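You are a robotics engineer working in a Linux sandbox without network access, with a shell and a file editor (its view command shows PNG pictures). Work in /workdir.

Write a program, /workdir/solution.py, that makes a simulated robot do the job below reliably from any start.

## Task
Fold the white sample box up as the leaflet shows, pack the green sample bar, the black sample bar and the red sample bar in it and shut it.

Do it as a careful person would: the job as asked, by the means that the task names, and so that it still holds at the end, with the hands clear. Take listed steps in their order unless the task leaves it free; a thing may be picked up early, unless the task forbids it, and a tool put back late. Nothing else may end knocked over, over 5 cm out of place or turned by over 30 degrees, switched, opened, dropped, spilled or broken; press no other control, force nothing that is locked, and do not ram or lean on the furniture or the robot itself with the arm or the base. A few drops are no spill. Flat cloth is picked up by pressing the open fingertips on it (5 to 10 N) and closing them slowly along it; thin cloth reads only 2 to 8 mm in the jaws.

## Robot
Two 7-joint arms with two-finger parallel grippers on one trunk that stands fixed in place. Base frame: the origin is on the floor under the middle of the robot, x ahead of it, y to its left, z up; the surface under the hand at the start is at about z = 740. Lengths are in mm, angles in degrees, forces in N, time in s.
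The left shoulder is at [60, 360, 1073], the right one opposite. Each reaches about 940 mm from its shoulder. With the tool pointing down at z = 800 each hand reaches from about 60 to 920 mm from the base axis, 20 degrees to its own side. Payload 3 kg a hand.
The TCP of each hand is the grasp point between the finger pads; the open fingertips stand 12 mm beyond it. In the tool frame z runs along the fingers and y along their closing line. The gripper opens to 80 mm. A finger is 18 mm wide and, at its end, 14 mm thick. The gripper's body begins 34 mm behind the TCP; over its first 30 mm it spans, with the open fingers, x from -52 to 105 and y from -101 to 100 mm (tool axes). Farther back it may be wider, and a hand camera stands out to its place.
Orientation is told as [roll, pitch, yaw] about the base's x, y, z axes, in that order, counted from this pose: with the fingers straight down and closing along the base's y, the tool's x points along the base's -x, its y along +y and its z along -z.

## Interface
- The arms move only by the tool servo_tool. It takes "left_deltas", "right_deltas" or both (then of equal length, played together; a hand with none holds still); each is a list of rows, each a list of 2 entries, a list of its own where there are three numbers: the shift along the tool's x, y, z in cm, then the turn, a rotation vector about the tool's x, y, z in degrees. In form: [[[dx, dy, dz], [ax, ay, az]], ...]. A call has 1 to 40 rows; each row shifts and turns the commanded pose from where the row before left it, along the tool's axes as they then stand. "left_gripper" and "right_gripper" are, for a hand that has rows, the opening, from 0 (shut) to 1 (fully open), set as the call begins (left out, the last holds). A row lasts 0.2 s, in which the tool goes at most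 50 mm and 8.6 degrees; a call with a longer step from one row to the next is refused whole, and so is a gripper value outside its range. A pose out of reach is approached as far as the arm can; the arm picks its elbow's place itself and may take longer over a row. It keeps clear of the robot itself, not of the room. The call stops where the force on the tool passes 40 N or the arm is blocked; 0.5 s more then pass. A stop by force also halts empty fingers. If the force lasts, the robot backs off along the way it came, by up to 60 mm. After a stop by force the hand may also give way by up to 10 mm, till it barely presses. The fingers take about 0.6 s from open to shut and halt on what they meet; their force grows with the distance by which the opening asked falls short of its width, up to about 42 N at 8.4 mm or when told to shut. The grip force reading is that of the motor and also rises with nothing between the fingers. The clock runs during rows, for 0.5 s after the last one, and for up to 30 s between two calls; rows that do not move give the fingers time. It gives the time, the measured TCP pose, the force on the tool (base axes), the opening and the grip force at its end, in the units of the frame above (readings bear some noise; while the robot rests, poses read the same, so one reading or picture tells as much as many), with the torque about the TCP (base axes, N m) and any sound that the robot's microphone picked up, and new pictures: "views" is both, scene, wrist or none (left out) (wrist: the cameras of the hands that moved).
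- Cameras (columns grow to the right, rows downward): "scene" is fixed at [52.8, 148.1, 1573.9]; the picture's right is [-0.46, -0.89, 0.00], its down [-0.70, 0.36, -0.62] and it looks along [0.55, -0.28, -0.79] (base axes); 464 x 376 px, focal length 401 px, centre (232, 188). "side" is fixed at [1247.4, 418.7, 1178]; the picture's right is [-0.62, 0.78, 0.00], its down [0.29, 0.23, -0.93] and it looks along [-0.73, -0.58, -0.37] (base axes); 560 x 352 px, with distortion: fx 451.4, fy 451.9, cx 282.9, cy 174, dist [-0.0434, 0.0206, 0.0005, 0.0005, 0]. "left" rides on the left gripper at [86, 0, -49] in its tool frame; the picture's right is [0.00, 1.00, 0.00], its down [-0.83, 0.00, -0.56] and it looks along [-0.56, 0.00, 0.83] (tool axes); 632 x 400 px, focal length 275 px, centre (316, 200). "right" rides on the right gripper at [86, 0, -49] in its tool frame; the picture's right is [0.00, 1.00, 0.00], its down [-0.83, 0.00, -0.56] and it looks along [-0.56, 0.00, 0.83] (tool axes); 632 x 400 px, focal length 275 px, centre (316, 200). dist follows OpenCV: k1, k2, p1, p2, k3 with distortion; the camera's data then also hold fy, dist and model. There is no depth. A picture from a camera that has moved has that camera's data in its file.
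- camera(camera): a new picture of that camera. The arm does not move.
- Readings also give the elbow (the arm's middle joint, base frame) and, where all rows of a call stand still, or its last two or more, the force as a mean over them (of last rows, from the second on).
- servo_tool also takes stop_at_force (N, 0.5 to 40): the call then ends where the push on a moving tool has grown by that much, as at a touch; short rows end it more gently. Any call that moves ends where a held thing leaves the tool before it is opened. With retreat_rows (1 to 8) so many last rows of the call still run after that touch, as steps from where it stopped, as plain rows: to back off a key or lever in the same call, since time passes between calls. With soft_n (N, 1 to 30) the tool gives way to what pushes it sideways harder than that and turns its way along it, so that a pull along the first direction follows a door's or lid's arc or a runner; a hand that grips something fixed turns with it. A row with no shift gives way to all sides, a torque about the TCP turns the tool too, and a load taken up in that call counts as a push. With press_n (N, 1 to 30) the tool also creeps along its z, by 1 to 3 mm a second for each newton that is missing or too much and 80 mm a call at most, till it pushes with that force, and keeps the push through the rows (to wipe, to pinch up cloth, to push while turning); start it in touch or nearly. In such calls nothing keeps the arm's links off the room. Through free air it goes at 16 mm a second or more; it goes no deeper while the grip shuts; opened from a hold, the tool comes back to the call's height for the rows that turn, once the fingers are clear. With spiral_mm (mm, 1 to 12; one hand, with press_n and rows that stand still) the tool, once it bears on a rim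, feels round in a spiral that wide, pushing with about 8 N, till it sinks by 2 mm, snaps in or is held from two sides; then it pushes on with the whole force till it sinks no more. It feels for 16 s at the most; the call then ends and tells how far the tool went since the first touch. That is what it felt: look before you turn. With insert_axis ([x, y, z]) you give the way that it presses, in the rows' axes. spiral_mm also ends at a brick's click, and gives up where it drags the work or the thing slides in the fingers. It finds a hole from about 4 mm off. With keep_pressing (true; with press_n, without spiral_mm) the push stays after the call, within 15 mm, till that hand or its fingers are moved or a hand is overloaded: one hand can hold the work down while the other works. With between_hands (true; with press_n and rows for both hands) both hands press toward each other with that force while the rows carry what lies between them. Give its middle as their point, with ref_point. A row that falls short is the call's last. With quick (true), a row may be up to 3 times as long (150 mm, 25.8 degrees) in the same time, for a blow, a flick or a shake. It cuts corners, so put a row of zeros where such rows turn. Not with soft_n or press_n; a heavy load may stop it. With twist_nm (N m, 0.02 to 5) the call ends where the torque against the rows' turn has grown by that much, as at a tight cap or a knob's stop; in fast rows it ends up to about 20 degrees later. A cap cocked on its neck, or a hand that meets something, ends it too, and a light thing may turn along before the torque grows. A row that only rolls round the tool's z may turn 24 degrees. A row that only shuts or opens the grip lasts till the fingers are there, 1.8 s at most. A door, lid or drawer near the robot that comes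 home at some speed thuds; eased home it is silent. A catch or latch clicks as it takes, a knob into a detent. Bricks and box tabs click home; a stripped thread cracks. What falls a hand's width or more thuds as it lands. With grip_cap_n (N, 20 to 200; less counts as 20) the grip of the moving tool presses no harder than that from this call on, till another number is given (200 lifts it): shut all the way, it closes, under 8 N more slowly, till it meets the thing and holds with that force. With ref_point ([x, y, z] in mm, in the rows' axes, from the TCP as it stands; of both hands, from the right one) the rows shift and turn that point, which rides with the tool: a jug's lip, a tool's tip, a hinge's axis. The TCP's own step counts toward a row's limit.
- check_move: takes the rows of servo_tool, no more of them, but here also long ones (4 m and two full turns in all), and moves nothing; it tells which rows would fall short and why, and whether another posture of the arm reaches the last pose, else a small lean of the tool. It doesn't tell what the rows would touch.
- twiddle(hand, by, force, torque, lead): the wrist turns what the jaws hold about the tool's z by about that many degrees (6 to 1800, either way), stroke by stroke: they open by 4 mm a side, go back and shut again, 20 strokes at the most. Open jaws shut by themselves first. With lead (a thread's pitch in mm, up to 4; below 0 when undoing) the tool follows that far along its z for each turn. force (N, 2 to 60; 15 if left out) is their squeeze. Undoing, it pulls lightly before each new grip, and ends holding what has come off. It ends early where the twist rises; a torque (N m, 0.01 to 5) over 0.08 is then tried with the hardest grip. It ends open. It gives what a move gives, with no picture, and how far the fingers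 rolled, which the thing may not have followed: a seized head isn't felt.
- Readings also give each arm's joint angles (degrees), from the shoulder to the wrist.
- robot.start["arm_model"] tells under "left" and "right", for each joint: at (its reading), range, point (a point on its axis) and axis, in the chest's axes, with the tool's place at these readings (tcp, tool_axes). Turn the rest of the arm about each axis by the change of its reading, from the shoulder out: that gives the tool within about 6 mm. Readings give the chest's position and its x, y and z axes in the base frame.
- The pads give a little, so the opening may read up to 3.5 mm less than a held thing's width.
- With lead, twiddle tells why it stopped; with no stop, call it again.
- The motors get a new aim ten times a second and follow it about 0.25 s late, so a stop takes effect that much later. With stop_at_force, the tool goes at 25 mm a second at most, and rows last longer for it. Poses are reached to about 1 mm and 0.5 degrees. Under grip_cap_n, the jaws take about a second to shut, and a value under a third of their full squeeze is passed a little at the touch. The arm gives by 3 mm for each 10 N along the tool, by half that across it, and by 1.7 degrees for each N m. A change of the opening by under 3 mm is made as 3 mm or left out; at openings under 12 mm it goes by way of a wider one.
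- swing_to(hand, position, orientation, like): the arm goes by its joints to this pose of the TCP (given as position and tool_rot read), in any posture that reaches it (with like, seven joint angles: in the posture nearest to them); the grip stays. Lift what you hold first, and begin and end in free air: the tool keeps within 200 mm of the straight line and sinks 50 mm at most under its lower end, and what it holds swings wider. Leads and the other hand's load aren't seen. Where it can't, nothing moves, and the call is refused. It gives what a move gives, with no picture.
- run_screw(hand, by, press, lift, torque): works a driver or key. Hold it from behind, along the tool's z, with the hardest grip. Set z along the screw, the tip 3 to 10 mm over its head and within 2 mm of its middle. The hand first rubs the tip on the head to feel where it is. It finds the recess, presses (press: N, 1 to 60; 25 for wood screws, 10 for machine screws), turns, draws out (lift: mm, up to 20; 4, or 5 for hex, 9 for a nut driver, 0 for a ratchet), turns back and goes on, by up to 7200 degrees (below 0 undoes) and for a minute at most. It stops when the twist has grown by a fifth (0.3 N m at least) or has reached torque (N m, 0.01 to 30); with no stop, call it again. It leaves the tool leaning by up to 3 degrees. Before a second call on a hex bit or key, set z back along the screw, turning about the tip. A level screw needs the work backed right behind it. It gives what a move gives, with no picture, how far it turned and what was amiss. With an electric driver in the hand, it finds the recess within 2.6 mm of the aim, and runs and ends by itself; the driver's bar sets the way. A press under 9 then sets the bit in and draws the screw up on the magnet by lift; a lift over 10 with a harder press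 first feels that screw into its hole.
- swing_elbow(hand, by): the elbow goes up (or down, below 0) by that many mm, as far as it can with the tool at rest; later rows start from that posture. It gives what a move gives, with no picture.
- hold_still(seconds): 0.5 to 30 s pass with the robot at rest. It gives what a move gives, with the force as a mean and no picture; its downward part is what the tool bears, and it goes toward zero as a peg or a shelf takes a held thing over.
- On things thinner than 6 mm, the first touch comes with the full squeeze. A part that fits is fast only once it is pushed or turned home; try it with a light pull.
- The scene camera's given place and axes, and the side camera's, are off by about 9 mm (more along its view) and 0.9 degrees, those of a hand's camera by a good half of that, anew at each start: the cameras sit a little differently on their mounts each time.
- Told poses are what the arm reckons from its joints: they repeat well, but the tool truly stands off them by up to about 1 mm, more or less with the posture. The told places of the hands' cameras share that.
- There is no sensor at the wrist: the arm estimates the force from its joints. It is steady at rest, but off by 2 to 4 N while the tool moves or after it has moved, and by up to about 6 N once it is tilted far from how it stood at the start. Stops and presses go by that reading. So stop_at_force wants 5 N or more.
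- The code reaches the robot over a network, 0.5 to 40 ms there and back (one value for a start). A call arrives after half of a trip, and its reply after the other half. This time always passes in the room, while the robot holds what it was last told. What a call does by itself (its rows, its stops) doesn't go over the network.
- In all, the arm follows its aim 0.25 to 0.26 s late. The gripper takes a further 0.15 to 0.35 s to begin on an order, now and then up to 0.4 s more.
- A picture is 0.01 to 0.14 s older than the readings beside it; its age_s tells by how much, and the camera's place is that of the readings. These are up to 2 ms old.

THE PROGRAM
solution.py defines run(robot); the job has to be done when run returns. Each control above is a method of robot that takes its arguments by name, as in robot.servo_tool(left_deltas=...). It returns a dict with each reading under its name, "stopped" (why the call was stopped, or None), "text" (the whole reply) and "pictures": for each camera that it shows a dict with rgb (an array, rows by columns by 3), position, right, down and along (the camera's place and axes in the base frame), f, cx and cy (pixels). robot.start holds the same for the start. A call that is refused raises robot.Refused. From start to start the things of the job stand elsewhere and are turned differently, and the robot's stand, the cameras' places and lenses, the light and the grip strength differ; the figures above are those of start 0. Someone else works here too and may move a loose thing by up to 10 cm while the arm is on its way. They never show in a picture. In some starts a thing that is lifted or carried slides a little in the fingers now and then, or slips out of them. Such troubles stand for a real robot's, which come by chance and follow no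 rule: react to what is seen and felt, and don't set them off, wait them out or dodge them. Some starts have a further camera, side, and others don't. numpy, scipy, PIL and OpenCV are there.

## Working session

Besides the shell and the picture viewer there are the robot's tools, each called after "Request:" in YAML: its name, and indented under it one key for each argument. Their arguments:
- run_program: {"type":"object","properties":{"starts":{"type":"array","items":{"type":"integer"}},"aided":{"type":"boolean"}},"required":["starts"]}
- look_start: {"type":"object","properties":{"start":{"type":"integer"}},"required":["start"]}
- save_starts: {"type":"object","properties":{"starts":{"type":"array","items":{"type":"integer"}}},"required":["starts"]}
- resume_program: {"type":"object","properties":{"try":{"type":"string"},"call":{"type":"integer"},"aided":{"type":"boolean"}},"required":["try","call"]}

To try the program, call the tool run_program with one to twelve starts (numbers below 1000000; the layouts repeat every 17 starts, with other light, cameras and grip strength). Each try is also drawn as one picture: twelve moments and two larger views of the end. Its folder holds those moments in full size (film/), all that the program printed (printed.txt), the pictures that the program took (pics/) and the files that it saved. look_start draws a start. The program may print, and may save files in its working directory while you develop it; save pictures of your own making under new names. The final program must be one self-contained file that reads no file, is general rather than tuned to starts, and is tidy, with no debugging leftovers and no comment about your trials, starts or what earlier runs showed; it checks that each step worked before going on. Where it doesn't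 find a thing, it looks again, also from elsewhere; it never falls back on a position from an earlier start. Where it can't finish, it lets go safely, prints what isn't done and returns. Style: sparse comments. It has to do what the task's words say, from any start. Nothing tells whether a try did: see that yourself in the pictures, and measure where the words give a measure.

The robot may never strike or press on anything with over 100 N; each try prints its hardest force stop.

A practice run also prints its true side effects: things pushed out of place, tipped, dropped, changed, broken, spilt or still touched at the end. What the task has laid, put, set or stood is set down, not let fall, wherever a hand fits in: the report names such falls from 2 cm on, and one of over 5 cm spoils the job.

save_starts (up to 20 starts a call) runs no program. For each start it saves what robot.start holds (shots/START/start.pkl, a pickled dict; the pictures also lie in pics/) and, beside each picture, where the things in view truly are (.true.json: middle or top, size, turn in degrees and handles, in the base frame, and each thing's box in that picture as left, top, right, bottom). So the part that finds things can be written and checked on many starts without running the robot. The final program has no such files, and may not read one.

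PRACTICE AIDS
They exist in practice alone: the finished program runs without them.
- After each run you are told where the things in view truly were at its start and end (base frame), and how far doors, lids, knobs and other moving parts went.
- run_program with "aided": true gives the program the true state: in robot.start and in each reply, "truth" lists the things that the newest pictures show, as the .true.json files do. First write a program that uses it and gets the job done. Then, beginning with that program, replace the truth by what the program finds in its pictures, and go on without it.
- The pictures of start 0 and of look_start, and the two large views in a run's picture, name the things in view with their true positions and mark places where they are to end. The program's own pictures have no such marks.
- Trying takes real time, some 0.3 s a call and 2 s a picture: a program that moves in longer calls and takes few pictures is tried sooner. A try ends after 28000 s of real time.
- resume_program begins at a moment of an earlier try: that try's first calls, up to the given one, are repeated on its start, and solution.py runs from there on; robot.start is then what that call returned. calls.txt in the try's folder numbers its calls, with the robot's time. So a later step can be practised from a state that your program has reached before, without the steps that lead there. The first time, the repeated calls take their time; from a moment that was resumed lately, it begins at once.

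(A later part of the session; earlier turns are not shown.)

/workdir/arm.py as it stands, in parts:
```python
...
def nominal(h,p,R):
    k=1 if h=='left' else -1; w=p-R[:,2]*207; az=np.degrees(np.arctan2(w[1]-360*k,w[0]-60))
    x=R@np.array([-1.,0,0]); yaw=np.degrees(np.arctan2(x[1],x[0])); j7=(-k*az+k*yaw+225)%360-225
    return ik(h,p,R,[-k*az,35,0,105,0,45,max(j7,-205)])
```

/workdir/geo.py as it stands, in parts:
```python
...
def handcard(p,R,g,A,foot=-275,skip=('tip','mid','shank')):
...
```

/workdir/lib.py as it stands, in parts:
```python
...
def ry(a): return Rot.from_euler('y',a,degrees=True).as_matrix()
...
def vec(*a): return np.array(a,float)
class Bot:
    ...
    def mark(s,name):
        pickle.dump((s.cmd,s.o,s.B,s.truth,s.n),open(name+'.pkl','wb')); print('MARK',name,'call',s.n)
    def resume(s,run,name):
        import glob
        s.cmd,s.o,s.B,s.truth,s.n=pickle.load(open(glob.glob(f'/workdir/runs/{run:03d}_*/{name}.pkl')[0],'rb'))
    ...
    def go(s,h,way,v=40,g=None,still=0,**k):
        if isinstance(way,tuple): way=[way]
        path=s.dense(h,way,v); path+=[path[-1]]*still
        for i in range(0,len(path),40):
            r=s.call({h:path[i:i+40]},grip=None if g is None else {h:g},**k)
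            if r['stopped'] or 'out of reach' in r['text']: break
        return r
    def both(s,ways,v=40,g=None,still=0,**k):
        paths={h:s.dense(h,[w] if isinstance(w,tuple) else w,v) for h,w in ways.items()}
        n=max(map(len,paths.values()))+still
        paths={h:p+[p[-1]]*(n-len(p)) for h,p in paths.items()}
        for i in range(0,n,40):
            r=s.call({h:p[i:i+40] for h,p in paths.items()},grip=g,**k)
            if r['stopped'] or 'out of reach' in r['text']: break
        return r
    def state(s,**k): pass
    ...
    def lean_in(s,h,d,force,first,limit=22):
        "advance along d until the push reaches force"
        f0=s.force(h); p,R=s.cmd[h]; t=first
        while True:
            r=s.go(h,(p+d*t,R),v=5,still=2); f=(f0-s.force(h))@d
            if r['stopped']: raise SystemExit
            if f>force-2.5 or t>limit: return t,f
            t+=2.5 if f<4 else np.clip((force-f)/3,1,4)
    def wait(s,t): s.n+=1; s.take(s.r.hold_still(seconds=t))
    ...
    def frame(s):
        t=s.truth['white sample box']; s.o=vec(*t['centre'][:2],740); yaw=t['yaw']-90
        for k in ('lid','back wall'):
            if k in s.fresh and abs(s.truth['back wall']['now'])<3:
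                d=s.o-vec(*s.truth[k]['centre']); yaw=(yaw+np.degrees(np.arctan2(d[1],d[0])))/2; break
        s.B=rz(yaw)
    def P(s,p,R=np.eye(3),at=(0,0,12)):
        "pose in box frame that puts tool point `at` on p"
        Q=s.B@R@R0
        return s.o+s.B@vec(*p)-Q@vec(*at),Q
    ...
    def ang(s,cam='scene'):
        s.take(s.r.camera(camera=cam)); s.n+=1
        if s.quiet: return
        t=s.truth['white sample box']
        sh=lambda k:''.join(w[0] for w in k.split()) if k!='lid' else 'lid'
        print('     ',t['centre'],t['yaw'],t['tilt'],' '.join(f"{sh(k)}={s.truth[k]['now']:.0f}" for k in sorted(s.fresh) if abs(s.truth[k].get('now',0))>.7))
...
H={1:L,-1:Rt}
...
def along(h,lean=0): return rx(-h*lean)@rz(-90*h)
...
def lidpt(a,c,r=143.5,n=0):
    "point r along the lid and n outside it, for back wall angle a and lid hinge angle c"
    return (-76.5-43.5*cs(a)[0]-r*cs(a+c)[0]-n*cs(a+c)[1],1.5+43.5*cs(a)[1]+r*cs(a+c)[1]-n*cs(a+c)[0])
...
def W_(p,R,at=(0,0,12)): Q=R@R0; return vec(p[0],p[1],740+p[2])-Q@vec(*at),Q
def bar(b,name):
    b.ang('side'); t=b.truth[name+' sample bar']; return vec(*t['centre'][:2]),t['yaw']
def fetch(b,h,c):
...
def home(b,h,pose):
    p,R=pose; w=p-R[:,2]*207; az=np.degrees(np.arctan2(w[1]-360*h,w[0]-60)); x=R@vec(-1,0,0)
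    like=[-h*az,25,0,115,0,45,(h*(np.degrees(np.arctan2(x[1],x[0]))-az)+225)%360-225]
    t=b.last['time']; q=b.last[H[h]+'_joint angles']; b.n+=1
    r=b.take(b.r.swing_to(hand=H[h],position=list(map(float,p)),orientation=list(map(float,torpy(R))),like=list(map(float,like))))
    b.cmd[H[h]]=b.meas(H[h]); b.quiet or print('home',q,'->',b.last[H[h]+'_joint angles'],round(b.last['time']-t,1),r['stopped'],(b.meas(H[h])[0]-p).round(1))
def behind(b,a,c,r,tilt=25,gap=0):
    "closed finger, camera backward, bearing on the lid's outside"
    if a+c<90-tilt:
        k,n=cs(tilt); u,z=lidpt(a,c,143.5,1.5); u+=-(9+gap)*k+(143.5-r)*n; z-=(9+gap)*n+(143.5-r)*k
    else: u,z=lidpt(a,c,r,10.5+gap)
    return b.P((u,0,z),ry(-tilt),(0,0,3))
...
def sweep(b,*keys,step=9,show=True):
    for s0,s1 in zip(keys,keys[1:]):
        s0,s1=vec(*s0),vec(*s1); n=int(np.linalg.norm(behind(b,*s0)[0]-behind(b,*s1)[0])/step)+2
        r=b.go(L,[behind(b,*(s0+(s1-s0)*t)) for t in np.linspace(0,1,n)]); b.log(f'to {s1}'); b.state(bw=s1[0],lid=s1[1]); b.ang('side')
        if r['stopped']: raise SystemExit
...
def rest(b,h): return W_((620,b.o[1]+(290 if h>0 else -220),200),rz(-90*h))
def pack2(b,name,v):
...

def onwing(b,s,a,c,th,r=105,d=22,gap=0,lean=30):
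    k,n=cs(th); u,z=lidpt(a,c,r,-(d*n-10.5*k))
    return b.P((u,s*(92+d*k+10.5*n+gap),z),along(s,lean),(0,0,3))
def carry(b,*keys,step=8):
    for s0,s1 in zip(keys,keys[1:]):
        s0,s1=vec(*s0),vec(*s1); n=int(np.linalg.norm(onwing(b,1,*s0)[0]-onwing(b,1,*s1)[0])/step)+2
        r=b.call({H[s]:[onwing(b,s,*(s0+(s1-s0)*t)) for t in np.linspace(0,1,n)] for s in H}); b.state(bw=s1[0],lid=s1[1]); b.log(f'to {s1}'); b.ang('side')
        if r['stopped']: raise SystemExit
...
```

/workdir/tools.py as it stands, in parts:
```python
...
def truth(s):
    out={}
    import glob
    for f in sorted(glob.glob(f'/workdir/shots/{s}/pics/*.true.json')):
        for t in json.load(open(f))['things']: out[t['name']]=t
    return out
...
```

```bash
cd /workdir && grep -n "bw=\|lf=" runs/034_start0/printed.txt | head -3
python - <<'E'
s=open('lib.py').read()
a=s.index("def onwing"); z=s.index("def carry")
s=s[:a]+'''def onwing(b,s,a,c,v,r=105,d=27,lean=30):
    u,z=lidpt(a,c,r,-d)
    return b.P((u,s*(v+9),z),along(s,lean),(0,0,3))
'''+s[z:]
open('lib.py','w').write(s)
E
cat > e.py <<'E'
def run(robot):
    b=Bot(robot); b.resume(34,'o'); b.state(rs=88,ls=88,rfe=90,lfe=90,rbe=90,lbe=90,fw=90,wt=80,iw=100,lf=94,llw=49,rlw=49,bw=37)
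    b.both({H[s]:[(onwing(b,s,37,0,135)[0]+vec(0,0,80),onwing(b,s,37,0,135)[1]),onwing(b,s,37,0,135)] for s in H},g={L:0,Rt:0},v=20)
    carry(b,(37,0,135),(37,0,108),(37,0,98),(37,0,90),step=3)
    carry(b,(37,0,90,105),(88,8,90,106),(90,35,90,107),(90,50,90,108),(90,66,90,108)); b.mark('p')
    carry(b,(90,66,90,108),(90,66,110,108),step=4); b.wait(3); b.ang('side')
E
cat lib.py e.py > solution.py
```

```text
5:      [584.0, -19.0, 742.0] 88.0 0 lbe=78 llw=49 ls=89 lf=94 rbe=78 rlw=48 rs=89 wt=83
7:      [546.0, -4.0, 741.0] 89.0 0 bw=39 fw=89 iw=97 lbe=91 llw=49 ls=89 rbe=91 rlw=48 rs=89 wt=82
19:      [546.0, -5.0, 741.0] 89.0 0 bw=37 iw=97 lbe=91 llw=49 ls=89 lf=94 rbe=91 rlw=48 rs=89 wt=82
```

Request:
resume_program:
  try: "runs/034_start0"
  call: 329
  aided: true

```text
start 0: the program ran to its end; ended at 598 s after 19 calls; force stops 0; side effects: green sample bar was let fall 3 cm into its place; picture: runs/035_start0/film.png
truly, at the start (base frame, mm): white sample box middle [585.0, -111.0, 741.0], turned 81.0 degrees; green sample bar middle [807.0, 24.0, 749.0], turned -118.0 degrees; white sample box inside top [584.0, -111.0, 743.0], turned 81.0 degrees; black sample bar middle [825.0, -121.0, 749.0], turned -166.0 degrees; red sample bar middle [829.0, -229.0, 749.0], turned -4.0 degrees; sample box leaflet middle [538.0, -405.0, 873.0], turned -177.0 degrees; white sample box left back ear middle [470.0, -212.0, 741.0], turned to 0.0 degrees (shut 90.0, open 0.0); white sample box left side middle [567.0, -228.0, 741.0], turned to 0.0 degrees (shut 90.0, open 0.0); white sample box left lid wing middle [377.0, -187.0, 741.0], turned to 0.0 degrees (shut 90.0, open 0.0); white sample box right side middle [604.0, 6.0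, 741.0], turned to 0.0 degrees (shut 90.0, open 0.0); white sample box right back ear middle [507.0, 21.0, 741.0], turned to 0.0 degrees (shut 90.0, open 0.0); white sample box right front ear middle [703.0, -10.0, 741.0], turned to -0.0 degrees (shut 90.0, open 0.0); white sample box left front ear middle [666.0, -243.0, 741.0], turned to -0.0 degrees (shut 90.0, open 0.0); white sample box back wall middle [488.0, -95.0, 741.0], turned to -0.0 degrees (shut 90.0, open 0.0); white sample box lid middle [396.0, -81.0, 741.0], turned to 0.0 degrees (shut 90.0, open 0.0); white sample box right lid wing middle [411.0, 26.0, 741.0], turned to 0.0 degrees (shut 90.0, open 0.0)
truly, at the end (base frame, mm): white sample box middle [791.0, -9.0, 741.0], turned 89.0 degrees; green sample bar middle [915.0, 3.0, 749.0], turned -137.0 degrees; white sample box inside top [790.0, -9.0, 743.0], turned 89.0 degrees; black sample bar middle [874.0, -133.0, 749.0], turned 141.0 degrees; red sample bar middle [829.0, -229.0, 749.0], turned -4.0 degrees; white sample box right lid wing middle [620.0, 97.0, 809.0], turned to 48.2 degrees (shut 90.0, open 0.0); white sample box left lid wing middle [616.0, -109.0, 810.0], turned to 49.4 degrees (shut 90.0, open 0.0); white sample box lid middle [614.0, -6.0, 797.0], turned to -0.4 degrees (shut 90.0, open 0.0); white sample box lid flap middle [561.0, -5.0, 846.0], turned to 93.9 degrees (shut 90.0, open 0.0); white sample box right back ear middle [720.0, 65.0, 763.0], turned to 91.2 degrees (shut 90.0, open 0.0); white sample box left back ear middle [717.0, -80.0, 763.0], turned to 91.3 degrees (shut 90.0, open 0.0); white sample box back wall middle [696.0, -8.0, 752.0], turned to 29.4 degrees (shut 90.0, open 0.0); white sample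 box right side middle [793.0, 88.0, 763.0], turned to 88.8 degrees (shut 90.0, open 0.0); white sample box left side middle [790.0, -106.0, 763.0], turned to 88.8 degrees (shut 90.0, open 0.0); sample box leaflet middle [538.0, -405.0, 873.0], turned -177.0 degrees; white sample box inner wall middle [861.0, -10.0, 764.0], turned to 96.7 degrees (shut 90.0, open 0.0)
truly, parts that move: white sample box left back ear turns from 90 (shut) to 0 (open) degrees: 0 at the start, 0 to 156.3 on the way, 91.3 at the end; white sample box left side turns from 90 (shut) to 0 (open) degrees: 0 at the start, 0 to 88.9 on the way, 88.8 at the end; white sample box left lid wing turns from 90 (shut) to 0 (open) degrees: 0 at the start, 0 to 93 on the way, 49.4 at the end; white sample box right side turns from 90 (shut) to 0 (open) degrees: 0 at the start, 0 to 88.9 on the way, 88.8 at the end; white sample box right back ear turns from 90 (shut) to 0 (open) degrees: 0 at the start, 0 to 156.6 on the way, 91.2 at the end; white sample box right front ear turns from 90 (shut) to 0 (open) degrees: -0 at the start, -0 to -0 on the way, -0 at the end; white sample box left front ear turns from 90 (shut) to 0 (open) degrees: -0 at the start, -0 to -0 on the way, -0 at the end; white sample box back wall turns from 90 (shut) to 0 (open) degrees: -0 at the start, -0.6 to 86.2 on the way, 29.4 at the end
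331 to [ 37.   0. 108.] L[-178.4  112.7  105.2] F[-1  4  1] g0 e-19 R[-179.2 -111.8  104.5] F[-1 -4  0] g0 e21
      [547.0, -4.0, 742.0] 89.0 0 bw=36 iw=97 lbe=91 llw=72 ls=89 lf=94 rbe=91 rlw=71 rs=89 wt=82
333 to [37.  0. 98.] L[-178.3  103.5  104.6] F[1 8 0] g0 e-17 R[-178.7 -102.9  104.4] F[-1 -7 -2] g0 e20
      [553.0, -3.0, 747.0] 89.0 3 bw=41 iw=97 lbe=91 llw=64 ls=89 lf=94 rbe=91 rlw=62 rs=89 wt=82
335 to [37.  0. 90.] L[-176.8  100.5  105. ] F[ 1 20  0] g0 e-17 R[-178.1 -100.3  104.7] F[ -3 -19  -2] g0 e20
      [553.0, -4.0, 747.0] 89.0 3 bw=41 iw=97 lbe=91 llw=76 ls=89 lf=94 rbe=91 rlw=68 rs=89 wt=82
337 to [ 88.   8.  90. 106.] L[-37.5 100.4 139.6] F[ 0 18  0] g0 e-1 R[ -38.5 -100.2  139.8] F[ -1 -17   1] g0 e11
      [686.0, -6.0, 764.0] 89.0 12 bw=36 iw=97 lbe=91 llw=78 ls=89 lid=-3 lf=94 rbe=91 rlw=69 rs=89
339 to [ 90.  35.  90. 107.] L[  8.8 100.4 109.7] F[-1 16  0] g0 e6 R[   8.4 -100.   109.8] F[ -2 -16  -1] g0 e10
      [726.0, -7.0, 744.0] 89.0 1 bw=53 iw=97 lbe=91 llw=78 ls=89 lid=-2 lf=94 rbe=91 rlw=69 rs=89 wt=82
341 to [ 90.  50.  90. 108.] L[ 25.8 100.7  85.7] F[-1 15  1] g0 e9 R[ 25.5 -99.8  87.5] F[ -3 -15   4] g0 e9
      [765.0, -8.0, 744.0] 89.0 1 bw=38 lbe=91 llw=78 ls=89 lid=3 lf=94 rbe=91 rlw=69 rs=89 wt=82
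343 to [ 90.  66.  90. 108.] L[ 34.8 101.   55.9] F[-2 16  2] g0 e12 R[  34.8 -100.8   57.2] F[ -2 -15   2] g0 e7
      [793.0, -9.0, 744.0] 89.0 2 bw=26 iw=97 lbe=91 llw=69 ls=89 lid=1 lf=94 rbe=91 rlw=67 rs=89
MARK p call 344
345 to [ 90.  66. 110. 108.] L[ 34.  114.5  55.7] F[1 2 0] g0 e9 R[  33.2 -114.2   56. ] F[-2 -1 -1] g0 e7
      [791.0, -9.0, 741.0] 89.0 0 bw=29 iw=97 lbe=91 llw=49 ls=89 lf=94 rbe=91 rlw=48 rs=89
      [791.0, -9.0, 741.0] 89.0 0 bw=29 iw=97 lbe=91 llw=49 ls=89 lf=94 rbe=91 rlw=48 rs=89
```

```bash
cd /workdir && sed -n '325,332p' runs/034_start0/calls.txt; echo; sed -n '325,332p' runs/035_start0/calls.txt; head -5 runs/035_start0/printed.txt; wc -l runs/034_start0/calls.txt runs/035_start0/calls.txt
```

```text
325 586.0 s servo_tool
326 586.0 s camera
327 587.4 s swing_to
328 588.2 s swing_to
329 588.3 s camera
330 592.4 s servo_tool
331 595.0 s servo_tool
332 595.0 s camera

325 569.8 s servo_tool
326 569.8 s camera
327 571.8 s swing_to
328 572.6 s swing_to
329 572.6 s camera
330 577.0 s servo_tool
331 579.5 s servo_tool
332 579.6 s camera
331 to [ 37.   0. 108.] L[-178.4  112.7  105.2] F[-1  4  1] g0 e-19 R[-179.2 -111.8  104.5] F[-1 -4  0] g0 e21
      [547.0, -4.0, 742.0] 89.0 0 bw=36 iw=97 lbe=91 llw=72 ls=89 lf=94 rbe=91 rlw=71 rs=89 wt=82
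333 to [37.  0. 98.] L[-178.3  103.5  104.6] F[1 8 0] g0 e-17 R[-178.7 -102.9  104.4] F[-1 -7 -2] g0 e20
      [553.0, -3.0, 747.0] 89.0 3 bw=41 iw=97 lbe=91 llw=64 ls=89 lf=94 rbe=91 rlw=62 rs=89 wt=82
335 to [37.  0. 90.] L[-176.8  100.5  105. ] F[ 1 20  0] g0 e-17 R[-178.1 -100.3  104.7] F[ -3 -19  -2] g0 e20
  348 runs/034_start0/calls.txt
  348 runs/035_start0/calls.txt
  696 total
```

View /workdir/runs/035_start0/film.png

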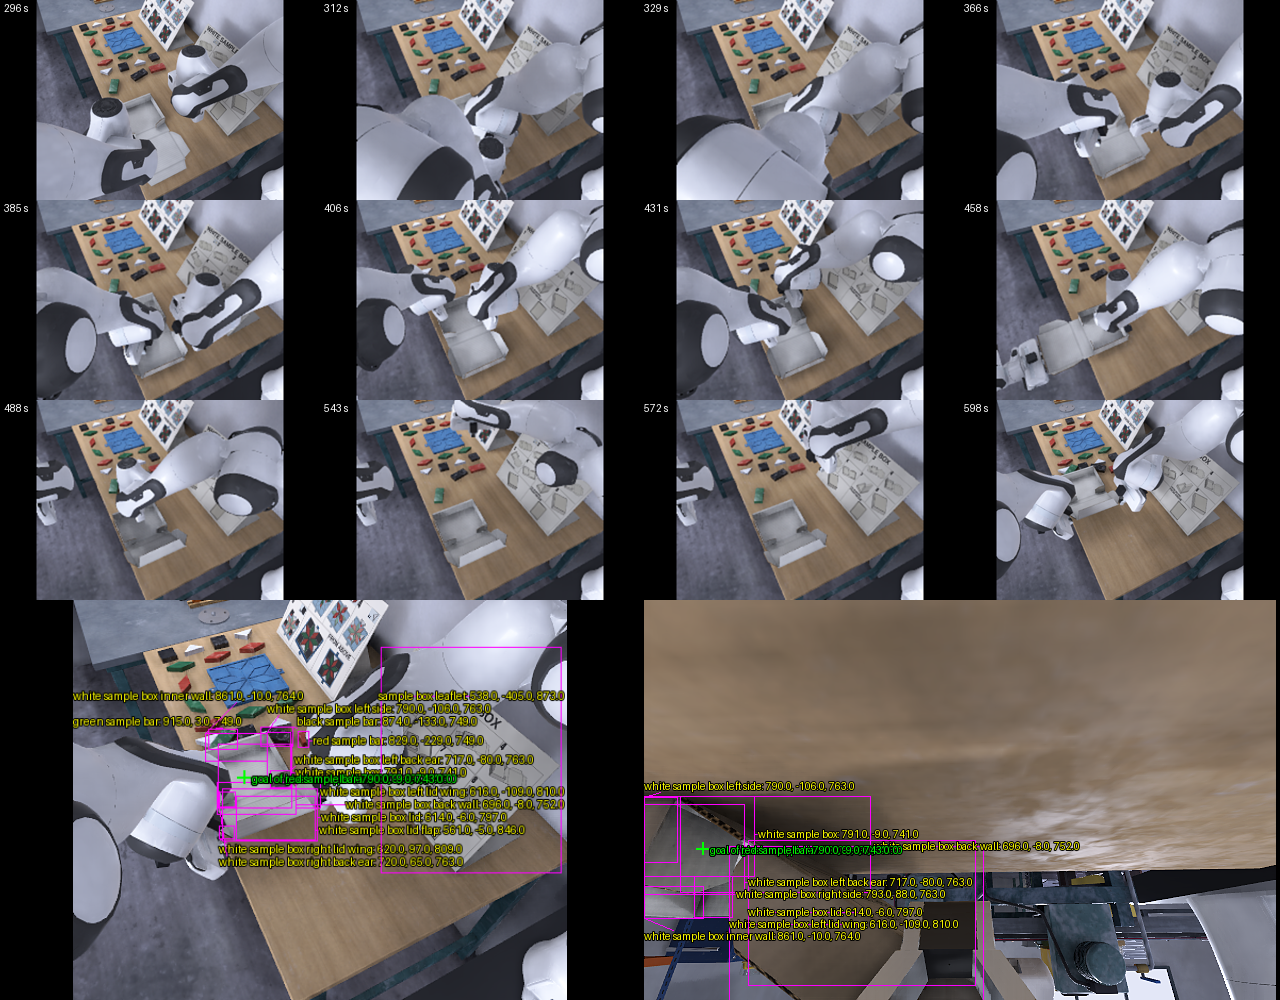

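```bash
cd /workdir && grep MARK runs/034_start0/printed.txt
cat > e.py <<'E'
def run(robot):
    b=Bot(robot); b.resume(34,'m'); b.state(rs=88,ls=88,rfe=90,lfe=90,rbe=90,lbe=90,fw=90,wt=80,iw=100,lf=94,llw=49,rlw=49,bw=37); b.quiet=True
    for n,v in (('green',41),('black',-41),('red',0)): pack2(b,n,v)
    home(b,-1,rest(b,-1)); home(b,1,rest(b,1)); b.ang('side'); b.frame(); b.mark('o'); b.quiet=False
    b.ang('scene'); a=b.truth['back wall'].get('now',37) or 37; print(a)
    K=lambda s,v:onwing(b,s,a,0,v,105,25,7)
    b.both({H[s]:[(K(s,135)[0]+vec(0,0,80),K(s,135)[1]),K(s,135)] for s in H},g={L:0,Rt:0},v=20)
    carry(b,(a,0,135,105,25,7),(a,0,108,105,25,7),(a,0,98,105,25,7),(a,0,90.5,105,25,7),step=3); b.state(llw=90,rlw=90)
    carry(b,(a,0,90.5,105,25,7),(60,4,90.5,105,25,22),(88,8,90.5,106,25,30),(90,35,90.5,107,25,30),(90,50,90.5,108,25,30),(90,67,90.5,108,25,30)); b.mark('p')
    carry(b,(90,67,90.5,108,25,30),(90,67,110,108,25,30),step=4); b.wait(3); b.ang('side')
    b.both({H[s]:(b.cmd[H[s]][0]+vec(0,0,110),b.cmd[H[s]][1]) for s in H},v=20); b.go(Rt,rest(b,-1)); b.ang('side')
    c=b.truth['lid'].get('now',70); a=b.truth['back wall'].get('now',90)
    if c>50 and a>70:
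        b.go(L,[b.P((20,100,190),ry(-10)),behind(b,a,c,115,15,30)],v=20)
        sweep(b,(a,c,115,15,30),(90,80,116,10,0),(90,90,118,5,0)); print(b.lean_in(L,vec(0,0,-1),10,2)); b.ang('side'); b.wait(6)
        p,R=b.cmd[L]
        for dz in (16,100): b.go(L,(p+vec(0,0,dz),R),v=8); b.ang('side')
        b.wait(20); b.ang('side')
E
cat lib.py e.py > solution.py && python dry.py 8 2>&1 | cut -c1-170 | grep -v "cam-table" | sed -n '/-- o/,$p'
```

```text
MARK i call 194
MARK k call 228
MARK m call 278
MARK o call 329
MARK p call 344
-- o
39.1
340 [('l', [5.0, 95.0, 111.0]), ('r', [5.0, -95.0, 111.0])] [(5, 'body-rlw'), (5, 'body-llw')]
342 [('l', [22.0, 95.0, 87.0]), ('r', [22.0, -95.0, 87.0])] [(0, 'block-lid'), (0, 'block-lid')]
344 [('l', [33.0, 95.0, 56.0]), ('r', [33.0, -95.0, 56.0])] [(-1, 'block-lid'), (-1, 'block-lid')]
-- p
```

Request:
resume_program:
  try: "runs/034_start0"
  call: 278
  aided: true

```text
start 0: the program ran to its end; ended at 628 s after 82 calls; force stops 0; side effects: none; picture: runs/036_start0/film.png
truly, at the start (base frame, mm): white sample box middle [585.0, -111.0, 741.0], turned 81.0 degrees; green sample bar middle [807.0, 24.0, 749.0], turned -118.0 degrees; white sample box inside top [584.0, -111.0, 743.0], turned 81.0 degrees; black sample bar middle [825.0, -121.0, 749.0], turned -166.0 degrees; red sample bar middle [829.0, -229.0, 749.0], turned -4.0 degrees; sample box leaflet middle [538.0, -405.0, 873.0], turned -177.0 degrees; white sample box left back ear middle [470.0, -212.0, 741.0], turned to 0.0 degrees (shut 90.0, open 0.0); white sample box left side middle [567.0, -228.0, 741.0], turned to 0.0 degrees (shut 90.0, open 0.0); white sample box left lid wing middle [377.0, -187.0, 741.0],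 turned to 0.0 degrees (shut 90.0, open 0.0); white sample box right side middle [604.0, 6.0, 741.0], turned to 0.0 degrees (shut 90.0, open 0.0); white sample box right back ear middle [507.0, 21.0, 741.0], turned to 0.0 degrees (shut 90.0, open 0.0); white sample box right front ear middle [703.0, -10.0, 741.0], turned to -0.0 degrees (shut 90.0, open 0.0); white sample box left front ear middle [666.0, -243.0, 741.0], turned to -0.0 degrees (shut 90.0, open 0.0); white sample box back wall middle [488.0, -95.0, 741.0], turned to -0.0 degrees (shut 90.0, open 0.0); white sample box lid middle [396.0, -81.0, 741.0], turned to 0.0 degrees (shut 90.0, open 0.0); white sample box right lid wing middle [411.0, 26.0, 741.0], turned to 0.0 degrees (shut 90.0, open 0.0)
truly, at the end (base frame, mm): white sample box middle [549.0, -2.0, 741.0], turned 89.0 degrees; green sample bar middle [546.0, 57.0, 752.0], turned -91.0 degrees; white sample box inside top [547.0, -2.0, 743.0], turned 89.0 degrees; black sample bar middle [544.0, -66.0, 752.0], turned -92.0 degrees; red sample bar middle [833.0, -239.0, 749.0], turned 10.0 degrees; white sample box right side middle [551.0, 95.0, 763.0], turned to 88.8 degrees (shut 90.0, open 0.0); white sample box wall top middle [622.0, -4.0, 785.0], turned to 82.3 degrees (shut 90.0, open 0.0); white sample box right back ear middle [478.0, 72.0, 763.0], turned to 91.3 degrees (shut 90.0, open 0.0); white sample box inner wall middle [619.0, -4.0, 764.0], turned to 96.7 degrees (shut 90.0, open 0.0); white sample box front wall middle [626.0, -4.0, 763.0], turned to 89.4 degrees (shut 90.0, open 0.0); white sample box right lid wing middle [392.0, 102.0, 826.0], turned to 57.4 degrees (shut 90.0, open 0.0); sample box leaflet middle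 [538.0, -405.0, 873.0], turned -177.0 degrees; white sample box left side middle [547.0, -99.0, 763.0], turned to 88.8 degrees (shut 90.0, open 0.0); white sample box back wall middle [455.0, 0.0, 754.0], turned to 36.9 degrees (shut 90.0, open 0.0); white sample box lid middle [383.0, 1.0, 814.0], turned to 3.5 degrees (shut 90.0, open 0.0); white sample box left back ear middle [475.0, -73.0, 763.0], turned to 91.4 degrees (shut 90.0, open 0.0)
truly, parts that move: white sample box left back ear turns from 90 (shut) to 0 (open) degrees: 0 at the start, 0 to 156.3 on the way, 91.4 at the end; white sample box left side turns from 90 (shut) to 0 (open) degrees: 0 at the start, 0 to 88.9 on the way, 88.8 at the end; white sample box left lid wing turns from 90 (shut) to 0 (open) degrees: 0 at the start, 0 to 101.3 on the way, 58.4 at the end; white sample box right side turns from 90 (shut) to 0 (open) degrees: 0 at the start, 0 to 88.9 on the way, 88.8 at the end; white sample box right back ear turns from 90 (shut) to 0 (open) degrees: 0 at the start, 0 to 156.6 on the way, 91.3 at the end; white sample box right front ear turns from 90 (shut) to 0 (open) degrees: -0 at the start, -0 to -0 on the way, -0 at the end; white sample box left front ear turns from 90 (shut) to 0 (open) degrees: -0 at the start, -0 to -0 on the way, -0 at the end; white sample box back wall turns from 90 (shut) to 0 (open) degrees: -0 at the start, -0.6 to 86.2 on the way, 36.9 at the end
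 held thing left the tool; the commanded pose is now the measured one
[ 291.1 -230.     9. ] 10.0
MARK o call 335
      [546.0, -2.0, 741.0] 89.0 0 bw=39 fw=89 iw=97 lbe=91 llw=49 ls=89 rbe=91 rlw=48 rs=89 wt=82
38.7
338 to [ 38.7   0.  108.  105.   25.    7. ] L[-175.7  116.   104.2] F[0 5 0] g0 e-6 R[-177.4 -114.8  107.1] F[-2 -3  0] g0 e7
      [546.0, -1.0, 741.0] 89.0 0 bw=36 iw=97 lbe=91 llw=68 ls=89 lf=94 rbe=91 rlw=67 rs=89 wt=82
340 to [ 38.7   0.   98.  105.   25.    7. ] L[-175.6  106.4  104.7] F[-1  5  2] g0 e-3 R[-177.1 -104.7  106.6] F[-3 -5 -2] g0 e5
      [546.0, -1.0, 741.0] 89.0 0 bw=34 iw=97 lbe=91 llw=86 ls=89 lid=1 lf=94 rbe=91 rlw=83 rs=89 wt=82
342 to [ 38.7   0.   90.5 105.   25.    7. ] L[-175.9   99.1  104.3] F[-2  5  2] g0 e-1 R[-177.2  -97.6  106.9] F[-3 -4 -1] g0 e4
      [546.0, -1.0, 741.0] 89.0 0 bw=33 iw=97 lbe=91 llw=98 ls=89 lid=-1 lf=94 rbe=91 rlw=97 rs=89 wt=82
344 to [ 60.    4.   90.5 105.   25.   22. ] L[-120.5   97.1  136.7] F[-3  5  2] g0 e-10 R[-121.8  -95.2  138.8] F[-2 -5 -1] g0 e12
      [549.0, -2.0, 741.0] 89.0 0 bw=52 iw=97 lbe=91 llw=101 ls=89 lid=4 lf=94 rbe=91 rlw=100 rs=89 wt=82
346 to [ 88.    8.   90.5 106.   25.   30. ] L[-41.5  96.  140.9] F[-1  6  2] g0 e5 R[-41.9 -94.6 142. ] F[-2 -4  1] g0 e4
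      [549.0, -2.0, 741.0] 89.0 0 bw=77 iw=97 lbe=91 llw=101 ls=89 lid=12 lf=94 rbe=91 rlw=100 rs=89 wt=82
348 to [ 90.   35.   90.5 107.   25.   30. ] L[  6.2  94.8 110.6] F[1 2 0] g0 e17 R[  4.7 -93.7 111.3] F[-1 -1  0] g0 e-1
      [549.0, -2.0, 741.0] 89.0 0 bw=37 fw=89 iw=97 lbe=91 llw=58 ls=89 lid=4 rbe=91 rlw=58 rs=89 wt=82
350 to [ 90.   50.   90.5 108.   25.   30. ] L[23.1 95.5 88.2] F[-1  2  1] g0 e22 R[ 21.9 -93.6  88.1] F[-1 -2  1] g0 e-4
      [549.0, -2.0, 741.0] 89.0 0 bw=37 fw=89 iw=97 lbe=91 llw=58 ls=89 lid=4 rbe=91 rlw=57 rs=89 wt=82
352 to [ 90.   67.   90.5 108.   25.   30. ] L[33.9 94.9 56.6] F[-1  2  0] g0 e27 R[ 32.1 -93.4  56.9] F[-2 -1 -1] g0 e-7
      [549.0, -2.0, 741.0] 89.0 0 bw=37 fw=89 iw=97 lbe=91 llw=58 ls=89 lid=4 rbe=91 rlw=57 rs=89 wt=82
MARK p call 353
354 to [ 90.  67. 110. 108.  25.  30.] L[ 33.8 114.2  56.8] F[-1  1  0] g0 e26 R[  31.8 -113.3   57.2] F[-1 -1 -1] g0 e-6
      [549.0, -2.0, 741.0] 89.0 0 bw=37 fw=89 iw=97 lbe=91 llw=58 ls=89 lid=4 rbe=91 rlw=57 rs=89 wt=82
      [549.0, -2.0, 741.0] 89.0 0 bw=37 fw=89 iw=97 lbe=91 llw=58 ls=89 lid=4 rbe=91 rlw=57 rs=89 wt=82
      [549.0, -2.0, 741.0] 89.0 0 bw=37 fw=89 iw=97 lbe=91 ls=89 lid=4 rbe=91 rlw=57 rs=89 wt=82
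```

```bash
cd /workdir && head -22 runs/036_start0/printed.txt | cut -c1-170; sed -n '316,334p' runs/036_start0/calls.txt | tr '\n' ';'
```

```text
   ! 281 stopped in row 4 (left hand): the force on the tool changed by as much as was asked; the commanded pose now lies on the row's line, as far along as the tool got
[756.  24.] -118.0
[-3.7 41.9 12. ] -91.0
   ! 298 stopped in row 5 (right hand): the force on the tool changed by as much as was asked; the commanded pose now lies on the row's line, as far along as the tool go
[ 789. -121.] -166.0
[ -2.9 -62.1  12. ] -92.0
   ! 321 stopped in row 8 (right hand): the held thing left the tool; the commanded pose is now the measured one
stopped in row 8 (right hand): the held thing left the tool; the commanded pose is now the measured one
[ 291.1 -230.     9. ] 10.0
MARK o call 335
      [546.0, -2.0, 741.0] 89.0 0 bw=39 fw=89 iw=97 lbe=91 llw=49 ls=89 rbe=91 rlw=48 rs=89 wt=82
38.7
338 to [ 38.7   0.  108.  105.   25.    7. ] L[-175.7  116.   104.2] F[0 5 0] g0 e-6 R[-177.4 -114.8  107.1] F[-2 -3  0] g0 e7
      [546.0, -1.0, 741.0] 89.0 0 bw=36 iw=97 lbe=91 llw=68 ls=89 lf=94 rbe=91 rlw=67 rs=89 wt=82
340 to [ 38.7   0.   98.  105.   25.    7. ] L[-175.6  106.4  104.7] F[-1  5  2] g0 e-3 R[-177.1 -104.7  106.6] F[-3 -5 -2] g0 e5
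      [546.0, -1.0, 741.0] 89.0 0 bw=34 iw=97 lbe=91 llw=86 ls=89 lid=1 lf=94 rbe=91 rlw=83 rs=89 wt=82
342 to [ 38.7   0.   90.5 105.   25.    7. ] L[-175.9   99.1  104.3] F[-2  5  2] g0 e-1 R[-177.2  -97.6  106.9] F[-3 -4 -1] g0 e4
      [546.0, -1.0, 741.0] 89.0 0 bw=33 iw=97 lbe=91 llw=98 ls=89 lid=-1 lf=94 rbe=91 rlw=97 rs=89 wt=82
344 to [ 60.    4.   90.5 105.   25.   22. ] L[-120.5   97.1  136.7] F[-3  5  2] g0 e-10 R[-121.8  -95.2  138.8] F[-2 -5 -1] g0 e12
      [549.0, -2.0, 741.0] 89.0 0 bw=52 iw=97 lbe=91 llw=101 ls=89 lid=4 lf=94 rbe=91 rlw=100 rs=89 wt=82
346 to [ 88.    8.   90.5 106.   25.   30. ] L[-41.5  96.  140.9] F[-1  6  2] g0 e5 R[-41.9 -94.6 142. ] F[-2 -4  1] g0 e4
      [549.0, -2.0, 741.0] 89.0 0 bw=77 iw=97 lbe=91 llw=101 ls=89 lid=12 lf=94 rbe=91 rlw=100 rs=89 wt=82
316 566.0 s camera;317 566.0 s camera;318 569.2 s servo_tool;319 570.9 s servo_tool;320 573.1 s servo_tool;321 575.2 s servo_tool;322 577.3 s servo_tool;323 577.3 s camera;324 580.3 s servo_tool;325 582.0 s servo_tool;326 584.4 s servo_tool;327 589.1 s servo_tool;328 590.3 s servo_tool;329 592.2 s servo_tool;330 593.4 s servo_tool;331 596.3 s servo_tool;332 596.4 s camera;333 597.8 s swing_to;334 598.6 s swing_to;
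```

```bash
cd /workdir
python - <<'E'
s=open('lib.py').read()
a=s.index("def onwing"); z=s.index("def carry")
s=s[:a]+'''def onwing(b,s,a,c,v,r=105,d=7,lean=30,tau=0):
    u,z=lidpt(a,c,r,-d)
    return b.P((u,s*(v+9),z),ry(tau)@along(s,lean),(0,7*s,3))
'''+s[z:]
s=s.replace("def bar(b,name):\n    b.ang('side');","def bar(b,name):\n    b.ang('side'); name+' sample bar' in b.fresh or b.ang('scene');")
open('lib.py','w').write(s)
E
cat > e.py <<'E'
def run(robot):
    b=Bot(robot); b.resume(34,'m'); b.state(rs=88,ls=88,rfe=90,lfe=90,rbe=90,lbe=90,fw=90,wt=80,iw=100,lf=94,llw=49,rlw=49,bw=37); b.quiet=True
    for n,v in (('green',41),('black',-41),('red',0)): pack2(b,n,v)
    home(b,-1,rest(b,-1)); home(b,1,rest(b,1)); b.ang('side'); b.frame(); b.mark('o'); b.quiet=False
    a=29
    K=lambda s,v:onwing(b,s,a,0,v,105,7,38)
    b.both({H[s]:[(K(s,140)[0]+vec(0,0,100),K(s,140)[1]),K(s,140)] for s in H},g={L:0,Rt:0},v=20)
    carry(b,(a,0,140,105,7,38,0),(a,0,104,105,7,38,0),(60,3,104,105,7,35,0),(90,10,104,106,7,30,0))
    carry(b,(90,10,104,106,7,30,0),(90,10,96,106,7,30,0),(90,10,88.5,106,7,30,0),step=2); b.state(llw=90,rlw=90)
    carry(b,(90,10,88.5,106,7,30,0),(90,35,88.5,107,7,30,22),(90,50,88.5,107,7,30,30),(90,70,88.5,107,7,30,30)); b.mark('p')
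    carry(b,(90,70,88.5,107,7,30,30),(90,70,110,107,7,30,30),step=4); b.wait(3); b.ang('side')
    b.both({H[s]:(b.cmd[H[s]][0]+vec(0,0,110),b.cmd[H[s]][1]) for s in H},v=20); b.go(Rt,rest(b,-1)); b.ang('side')
    c=b.truth['lid'].get('now',70); a=b.truth['back wall'].get('now',90)
    if c>50 and a>70:
        b.go(L,[b.P((20,100,190),ry(-10)),behind(b,a,c,115,15,30)],v=20)
        sweep(b,(a,c,115,15,30),(90,80,116,10,0),(90,90,118,5,0)); print(b.lean_in(L,vec(0,0,-1),10,2)); b.ang('side'); b.wait(6)
        p,R=b.cmd[L]
        for dz in (16,100): b.go(L,(p+vec(0,0,dz),R),v=8); b.ang('side')
        b.wait(20); b.ang('side')
E
cat lib.py e.py > solution.py && python - <<'E'
import runpy,numpy as np,geo,arm
m=runpy.run_path('solution.py'); G=m['run'].__globals__
class B:
    o=np.zeros(3); B=np.eye(3); P=m['Bot'].P
b=B()
for a,c,th,k in ((39,0,49,(29,0,104,105,7,38,0)),(37,0,52,(37,0,104,105,7,38,0)),(60,3,55,(60,3,104,105,7,35,0)),(90,10,55,(90,10,104,106,7,30,0)),(90,10,90,(90,10,93.5,106,7,30,0)),(90,35,90,(90,35,93.5,107,7,30,22)),(90,50,90,(90,50,93.5,107,7,30,30)),(90,70,90,(90,70,93.5,107,7,30,30))):
    A=dict(rs=88,ls=88,rfe=90,lfe=90,rbe=90,lbe=90,fw=90,wt=80,iw=100,lf=97,llw=th,rlw=th,bw=a,lid=c)
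    p,R=G['onwing'](b,1,*k); q,e=arm.nominal('left',p+[546,0,740],R)
    print(a,c,th,p.round(),geo.handcard(p,R,0,A,-2000),geo.handcard(p,R,0,A,-2000,skip=('tip','body','cam','block','l7','nub','strut'))[0],q.round(),round(e))
E
```

```text
39 0 49 [-210.  115.   82.] ((2, 'body-rlw'), (48, 'cam-table')) (10, 'shank1-rlw') [  37.    5.    0.  158.  106.   31. -154.] 0
37 0 52 [-198.  115.   99.] ((14, 'body-rlw'), (65, 'cam-table')) (-1, 'mid1-rlw') [  36.    3.    0.  158.  100.   30. -149.] 0
60 3 55 [-147.  115.  138.] ((14, 'body-rlw'), (110, 'cam-table')) (-1, 'mid1-rlw') [  32.   -0.    0.  154.   80.   29. -131.] 0
90 10 55 [-58. 114. 151.] ((21, 'body-lid'), (133, 'cam-table')) (2, 'mid1-rlw') [  27.    7.    0.  142.   60.   31. -116.] 0
90 10 90 [-58. 104. 151.] ((12, 'body-lid'), (133, 'cam-table')) (5, 'mid1-rlw') [  28.    8.    0.  141.   61.   30. -115.] 0
90 35 90 [-15. 104. 134.] ((13, 'body-lid'), (112, 'cam-table')) (5, 'mid1-rlw') [ 19.  21.   0. 122.  44.  56. -97.] 0
90 50 90 [  5. 104. 114.] ((12, 'body-lid'), (79, 'body-table')) (5, 'mid1-rlw') [ 17.  30.   0. 112.  42.  65. -92.] 0
90 70 90 [ 22. 104.  81.] ((15, 'body-lid'), (46, 'body-table')) (5, 'mid1-rlw') [ 17.  36.   0. 108.  42.  64. -94.] 0
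```

Request:
resume_program:
  try: "runs/034_start0"
  call: 278
  aided: true

```text
start 0: the program ran to its end; ended at 674 s after 99 calls; force stops 0; side effects: none; picture: runs/037_start0/film.png
truly, at the start (base frame, mm): white sample box middle [585.0, -111.0, 741.0], turned 81.0 degrees; green sample bar middle [807.0, 24.0, 749.0], turned -118.0 degrees; white sample box inside top [584.0, -111.0, 743.0], turned 81.0 degrees; black sample bar middle [825.0, -121.0, 749.0], turned -166.0 degrees; red sample bar middle [829.0, -229.0, 749.0], turned -4.0 degrees; sample box leaflet middle [538.0, -405.0, 873.0], turned -177.0 degrees; white sample box left back ear middle [470.0, -212.0, 741.0], turned to 0.0 degrees (shut 90.0, open 0.0); white sample box left side middle [567.0, -228.0, 741.0], turned to 0.0 degrees (shut 90.0, open 0.0); white sample box left lid wing middle [377.0, -187.0, 741.0], turned to 0.0 degrees (shut 90.0, open 0.0); white sample box right side middle [604.0, 6.0, 741.0], turned to 0.0 degrees (shut 90.0, open 0.0); white sample box right back ear middle [507.0, 21.0, 741.0], turned to 0.0 degrees (shut 90.0, open 0.0); white sample box right front ear middle [703.0, -10.0, 741.0], turned to -0.0 degrees (shut 90.0, open 0.0); white sample box left front ear middle [666.0, -243.0, 741.0], turned to -0.0 degrees (shut 90.0, open 0.0); white sample box back wall middle [488.0, -95.0, 741.0], turned to -0.0 degrees (shut 90.0, open 0.0); white sample box lid middle [396.0, -81.0, 741.0], turned to 0.0 degrees (shut 90.0, open 0.0); white sample box right lid wing middle [411.0, 26.0, 741.0], turned to 0.0 degrees (shut 90.0, open 0.0)
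truly, at the end (base frame, mm): white sample box middle [558.0, -7.0, 741.0], turned 89.0 degrees; green sample bar middle [556.0, 55.0, 752.0], turned -92.0 degrees; white sample box inside top [556.0, -7.0, 743.0], turned 89.0 degrees; black sample bar middle [551.0, -67.0, 752.0], turned -92.0 degrees; red sample bar middle [830.0, -161.0, 749.0], turned -4.0 degrees; white sample box wall top middle [631.0, -9.0, 785.0], turned to 84.8 degrees (shut 90.0, open 0.0); white sample box lid middle [553.0, -7.0, 781.0], turned to 92.1 degrees (shut 90.0, open 0.0); white sample box inner wall middle [627.0, -9.0, 764.0], turned to 94.2 degrees (shut 90.0, open 0.0); white sample box lid flap middle [622.0, -9.0, 761.0], turned to 94.0 degrees (shut 90.0, open 0.0); white sample box front wall middle [634.0, -9.0, 763.0], turned to 89.3 degrees (shut 90.0, open 0.0); white sample box right lid wing middle [557.0, 85.0, 765.0], turned to 87.4 degrees (shut 90.0, open 0.0); white sample box left lid wing middle [553.0, -100.0, 765.0], turned to 87.4 degrees (shut 90.0, open 0.0); white sample box right side middle [560.0, 89.0, 763.0], turned to 89.4 degrees (shut 90.0, open 0.0); white sample box left side middle [555.0, -104.0, 763.0], turned to 89.4 degrees (shut 90.0, open 0.0); white sample box back wall middle [481.0, -6.0, 763.0], turned to 90.6 degrees (shut 90.0, open 0.0); white sample box right back ear middle [486.0, 67.0, 763.0], turned to 91.0 degrees (shut 90.0, open 0.0)
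truly, parts that move: white sample box left back ear turns from 90 (shut) to 0 (open) degrees: 0 at the start, 0 to 91.4 on the way, 91.4 at the end; white sample box left side turns from 90 (shut) to 0 (open) degrees: 0 at the start, 0 to 89.4 on the way, 89.4 at the end; white sample box left lid wing turns from 90 (shut) to 0 (open) degrees: 0 at the start, 0 to 87.4 on the way, 87.4 at the end; white sample box right side turns from 90 (shut) to 0 (open) degrees: 0 at the start, 0 to 89.4 on the way, 89.4 at the end; white sample box right back ear turns from 90 (shut) to 0 (open) degrees: 0 at the start, 0 to 91.4 on the way, 91 at the end; white sample box right front ear turns from 90 (shut) to 0 (open) degrees: -0 at the start, -0 to -0 on the way, -0 at the end; white sample box left front ear turns from 90 (shut) to 0 (open) degrees: -0 at the start, -0 to -0 on the way, -0 at the end; white sample box back wall turns from 90 (shut) to 0 (open) degrees: -0 at the start, -0 to 90.7 on the way, 90.6 at the end
  30.   0.] L[-57.  102.5 139.9] F[ 0 10  0] g0 e-4 R[ -57.6 -104.4  140.5] F[ -3 -10  -1] g0 e26
      [553.0, -6.0, 741.0] 90.0 0 bw=90 iw=97 lbe=91 llw=70 ls=89 lid=8 lf=94 rbe=91 rlw=74 rs=89 wt=82
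345 to [ 90.   10.   88.5 106.    7.   30.    0. ] L[-56.3  99.6 140. ] F[ 0 19  1] g0 e-4 R[ -56.9 -101.1  140.5] F[ -3 -18  -1] g0 e26
      [555.0, -6.0, 741.0] 89.0 0 bw=91 iw=97 lbe=91 llw=84 ls=89 lid=8 lf=94 rbe=91 rlw=85 rs=89 wt=82
347 to [ 90.   35.   88.5 107.    7.   30.   22. ] L[-16.4  99.5 125.3] F[ 1 18  4] g0 e9 R[ -16.3 -101.1  125.7] F[ -1 -17   3] g0 e43
      [557.0, -6.0, 741.0] 89.0 0 bw=89 iw=97 lbe=91 llw=85 ls=89 lid=35 lf=94 rbe=91 rlw=85 rs=89 wt=82
349 to [ 90.   50.   88.5 107.    7.   30.   30. ] L[  2.3  99.6 105.8] F[ 2 19  2] g0 e14 R[   2.  -100.9  106.1] F[ -2 -17   2] g0 e48
      [556.0, -6.0, 741.0] 89.0 0 bw=88 iw=97 lbe=91 llw=86 ls=89 lid=53 lf=94 rbe=91 rlw=86 rs=89 wt=82
351 to [ 90.   70.   88.5 107.    7.   30.   30. ] L[19.1 99.4 72.5] F[ 1 18  2] g0 e15 R[  18.8 -101.2   72.4] F[  0 -15   1] g0 e51
      [556.0, -6.0, 741.0] 89.0 0 fw=89 iw=97 lbe=91 llw=87 ls=89 lid=73 lf=94 rbe=91 rlw=87 rs=89 wt=82
MARK p call 352
353 to [ 90.  70. 110. 107.   7.  30.  30.] L[ 16.8 114.2  72.2] F[0 1 0] g0 e15 R[  16.  -115.    72.3] F[-1 -1  0] g0 e51
      [555.0, -6.0, 741.0] 89.0 0 fw=89 iw=97 lbe=91 llw=87 ls=89 lid=73 lf=94 rbe=91 rlw=87 rs=89 wt=82
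      [555.0, -6.0, 741.0] 89.0 0 fw=89 iw=97 lbe=91 llw=87 ls=89 lid=73 lf=94 rbe=91 rlw=87 rs=89 wt=82
      [555.0, -6.0, 741.0] 89.0 0 bw=88 fw=89 iw=97 llw=87 lid=73 lf=94 rbe=91 rlw=87 rs=89 wt=82
361 to [ 90.  80. 116.  10.   0.] L[38.  -0.6 72.6] F[-4  2 12] g0 e-5 R[  77.2 -219.1  200.8] F[-2 -1 -1] g0 e34
      [555.0, -6.0, 741.0] 89.0 0 bw=91 fw=89 iw=96 lbe=91 llw=87 ls=89 lid=75 lf=95 rlw=87 rs=89 wt=84
363 to [ 90.  90. 118.   5.   0.] L[41.9 -0.6 48.2] F[-3  1  3] g0 e2 R[  77.4 -219.2  200.6] F[-2  0  0] g0 e34
      [557.0, -7.0, 741.0] 89.0 0 bw=91 fw=89 iw=94 llw=87 ls=89 lid=89 lf=94 rbe=91 rlw=87 rs=89 wt=85
(np.float64(10.5), np.float64(9.7))
      [557.0, -7.0, 741.0] 89.0 0 bw=91 fw=89 iw=94 llw=87 ls=89 lid=92 lf=94 rbe=91 rlw=87 rs=89 wt=85
      [558.0, -7.0, 741.0] 89.0 0 bw=91 fw=89 iw=94 llw=87 ls=89 lid=92 lf=94 rbe=91 rlw=87 rs=89 wt=85
      [558.0, -7.0, 741.0] 89.0 0 bw=91 fw=89 iw=94 llw=87 ls=89 lid=92 lf=94 rbe=91 rlw=87 rs=89 wt=85
      [558.0, -7.0, 741.0] 89.0 0 bw=91 fw=89 iw=94 llw=87 ls=89 lid=92 lf=94 rbe=91 rlw=87 rs=89 wt=85
```

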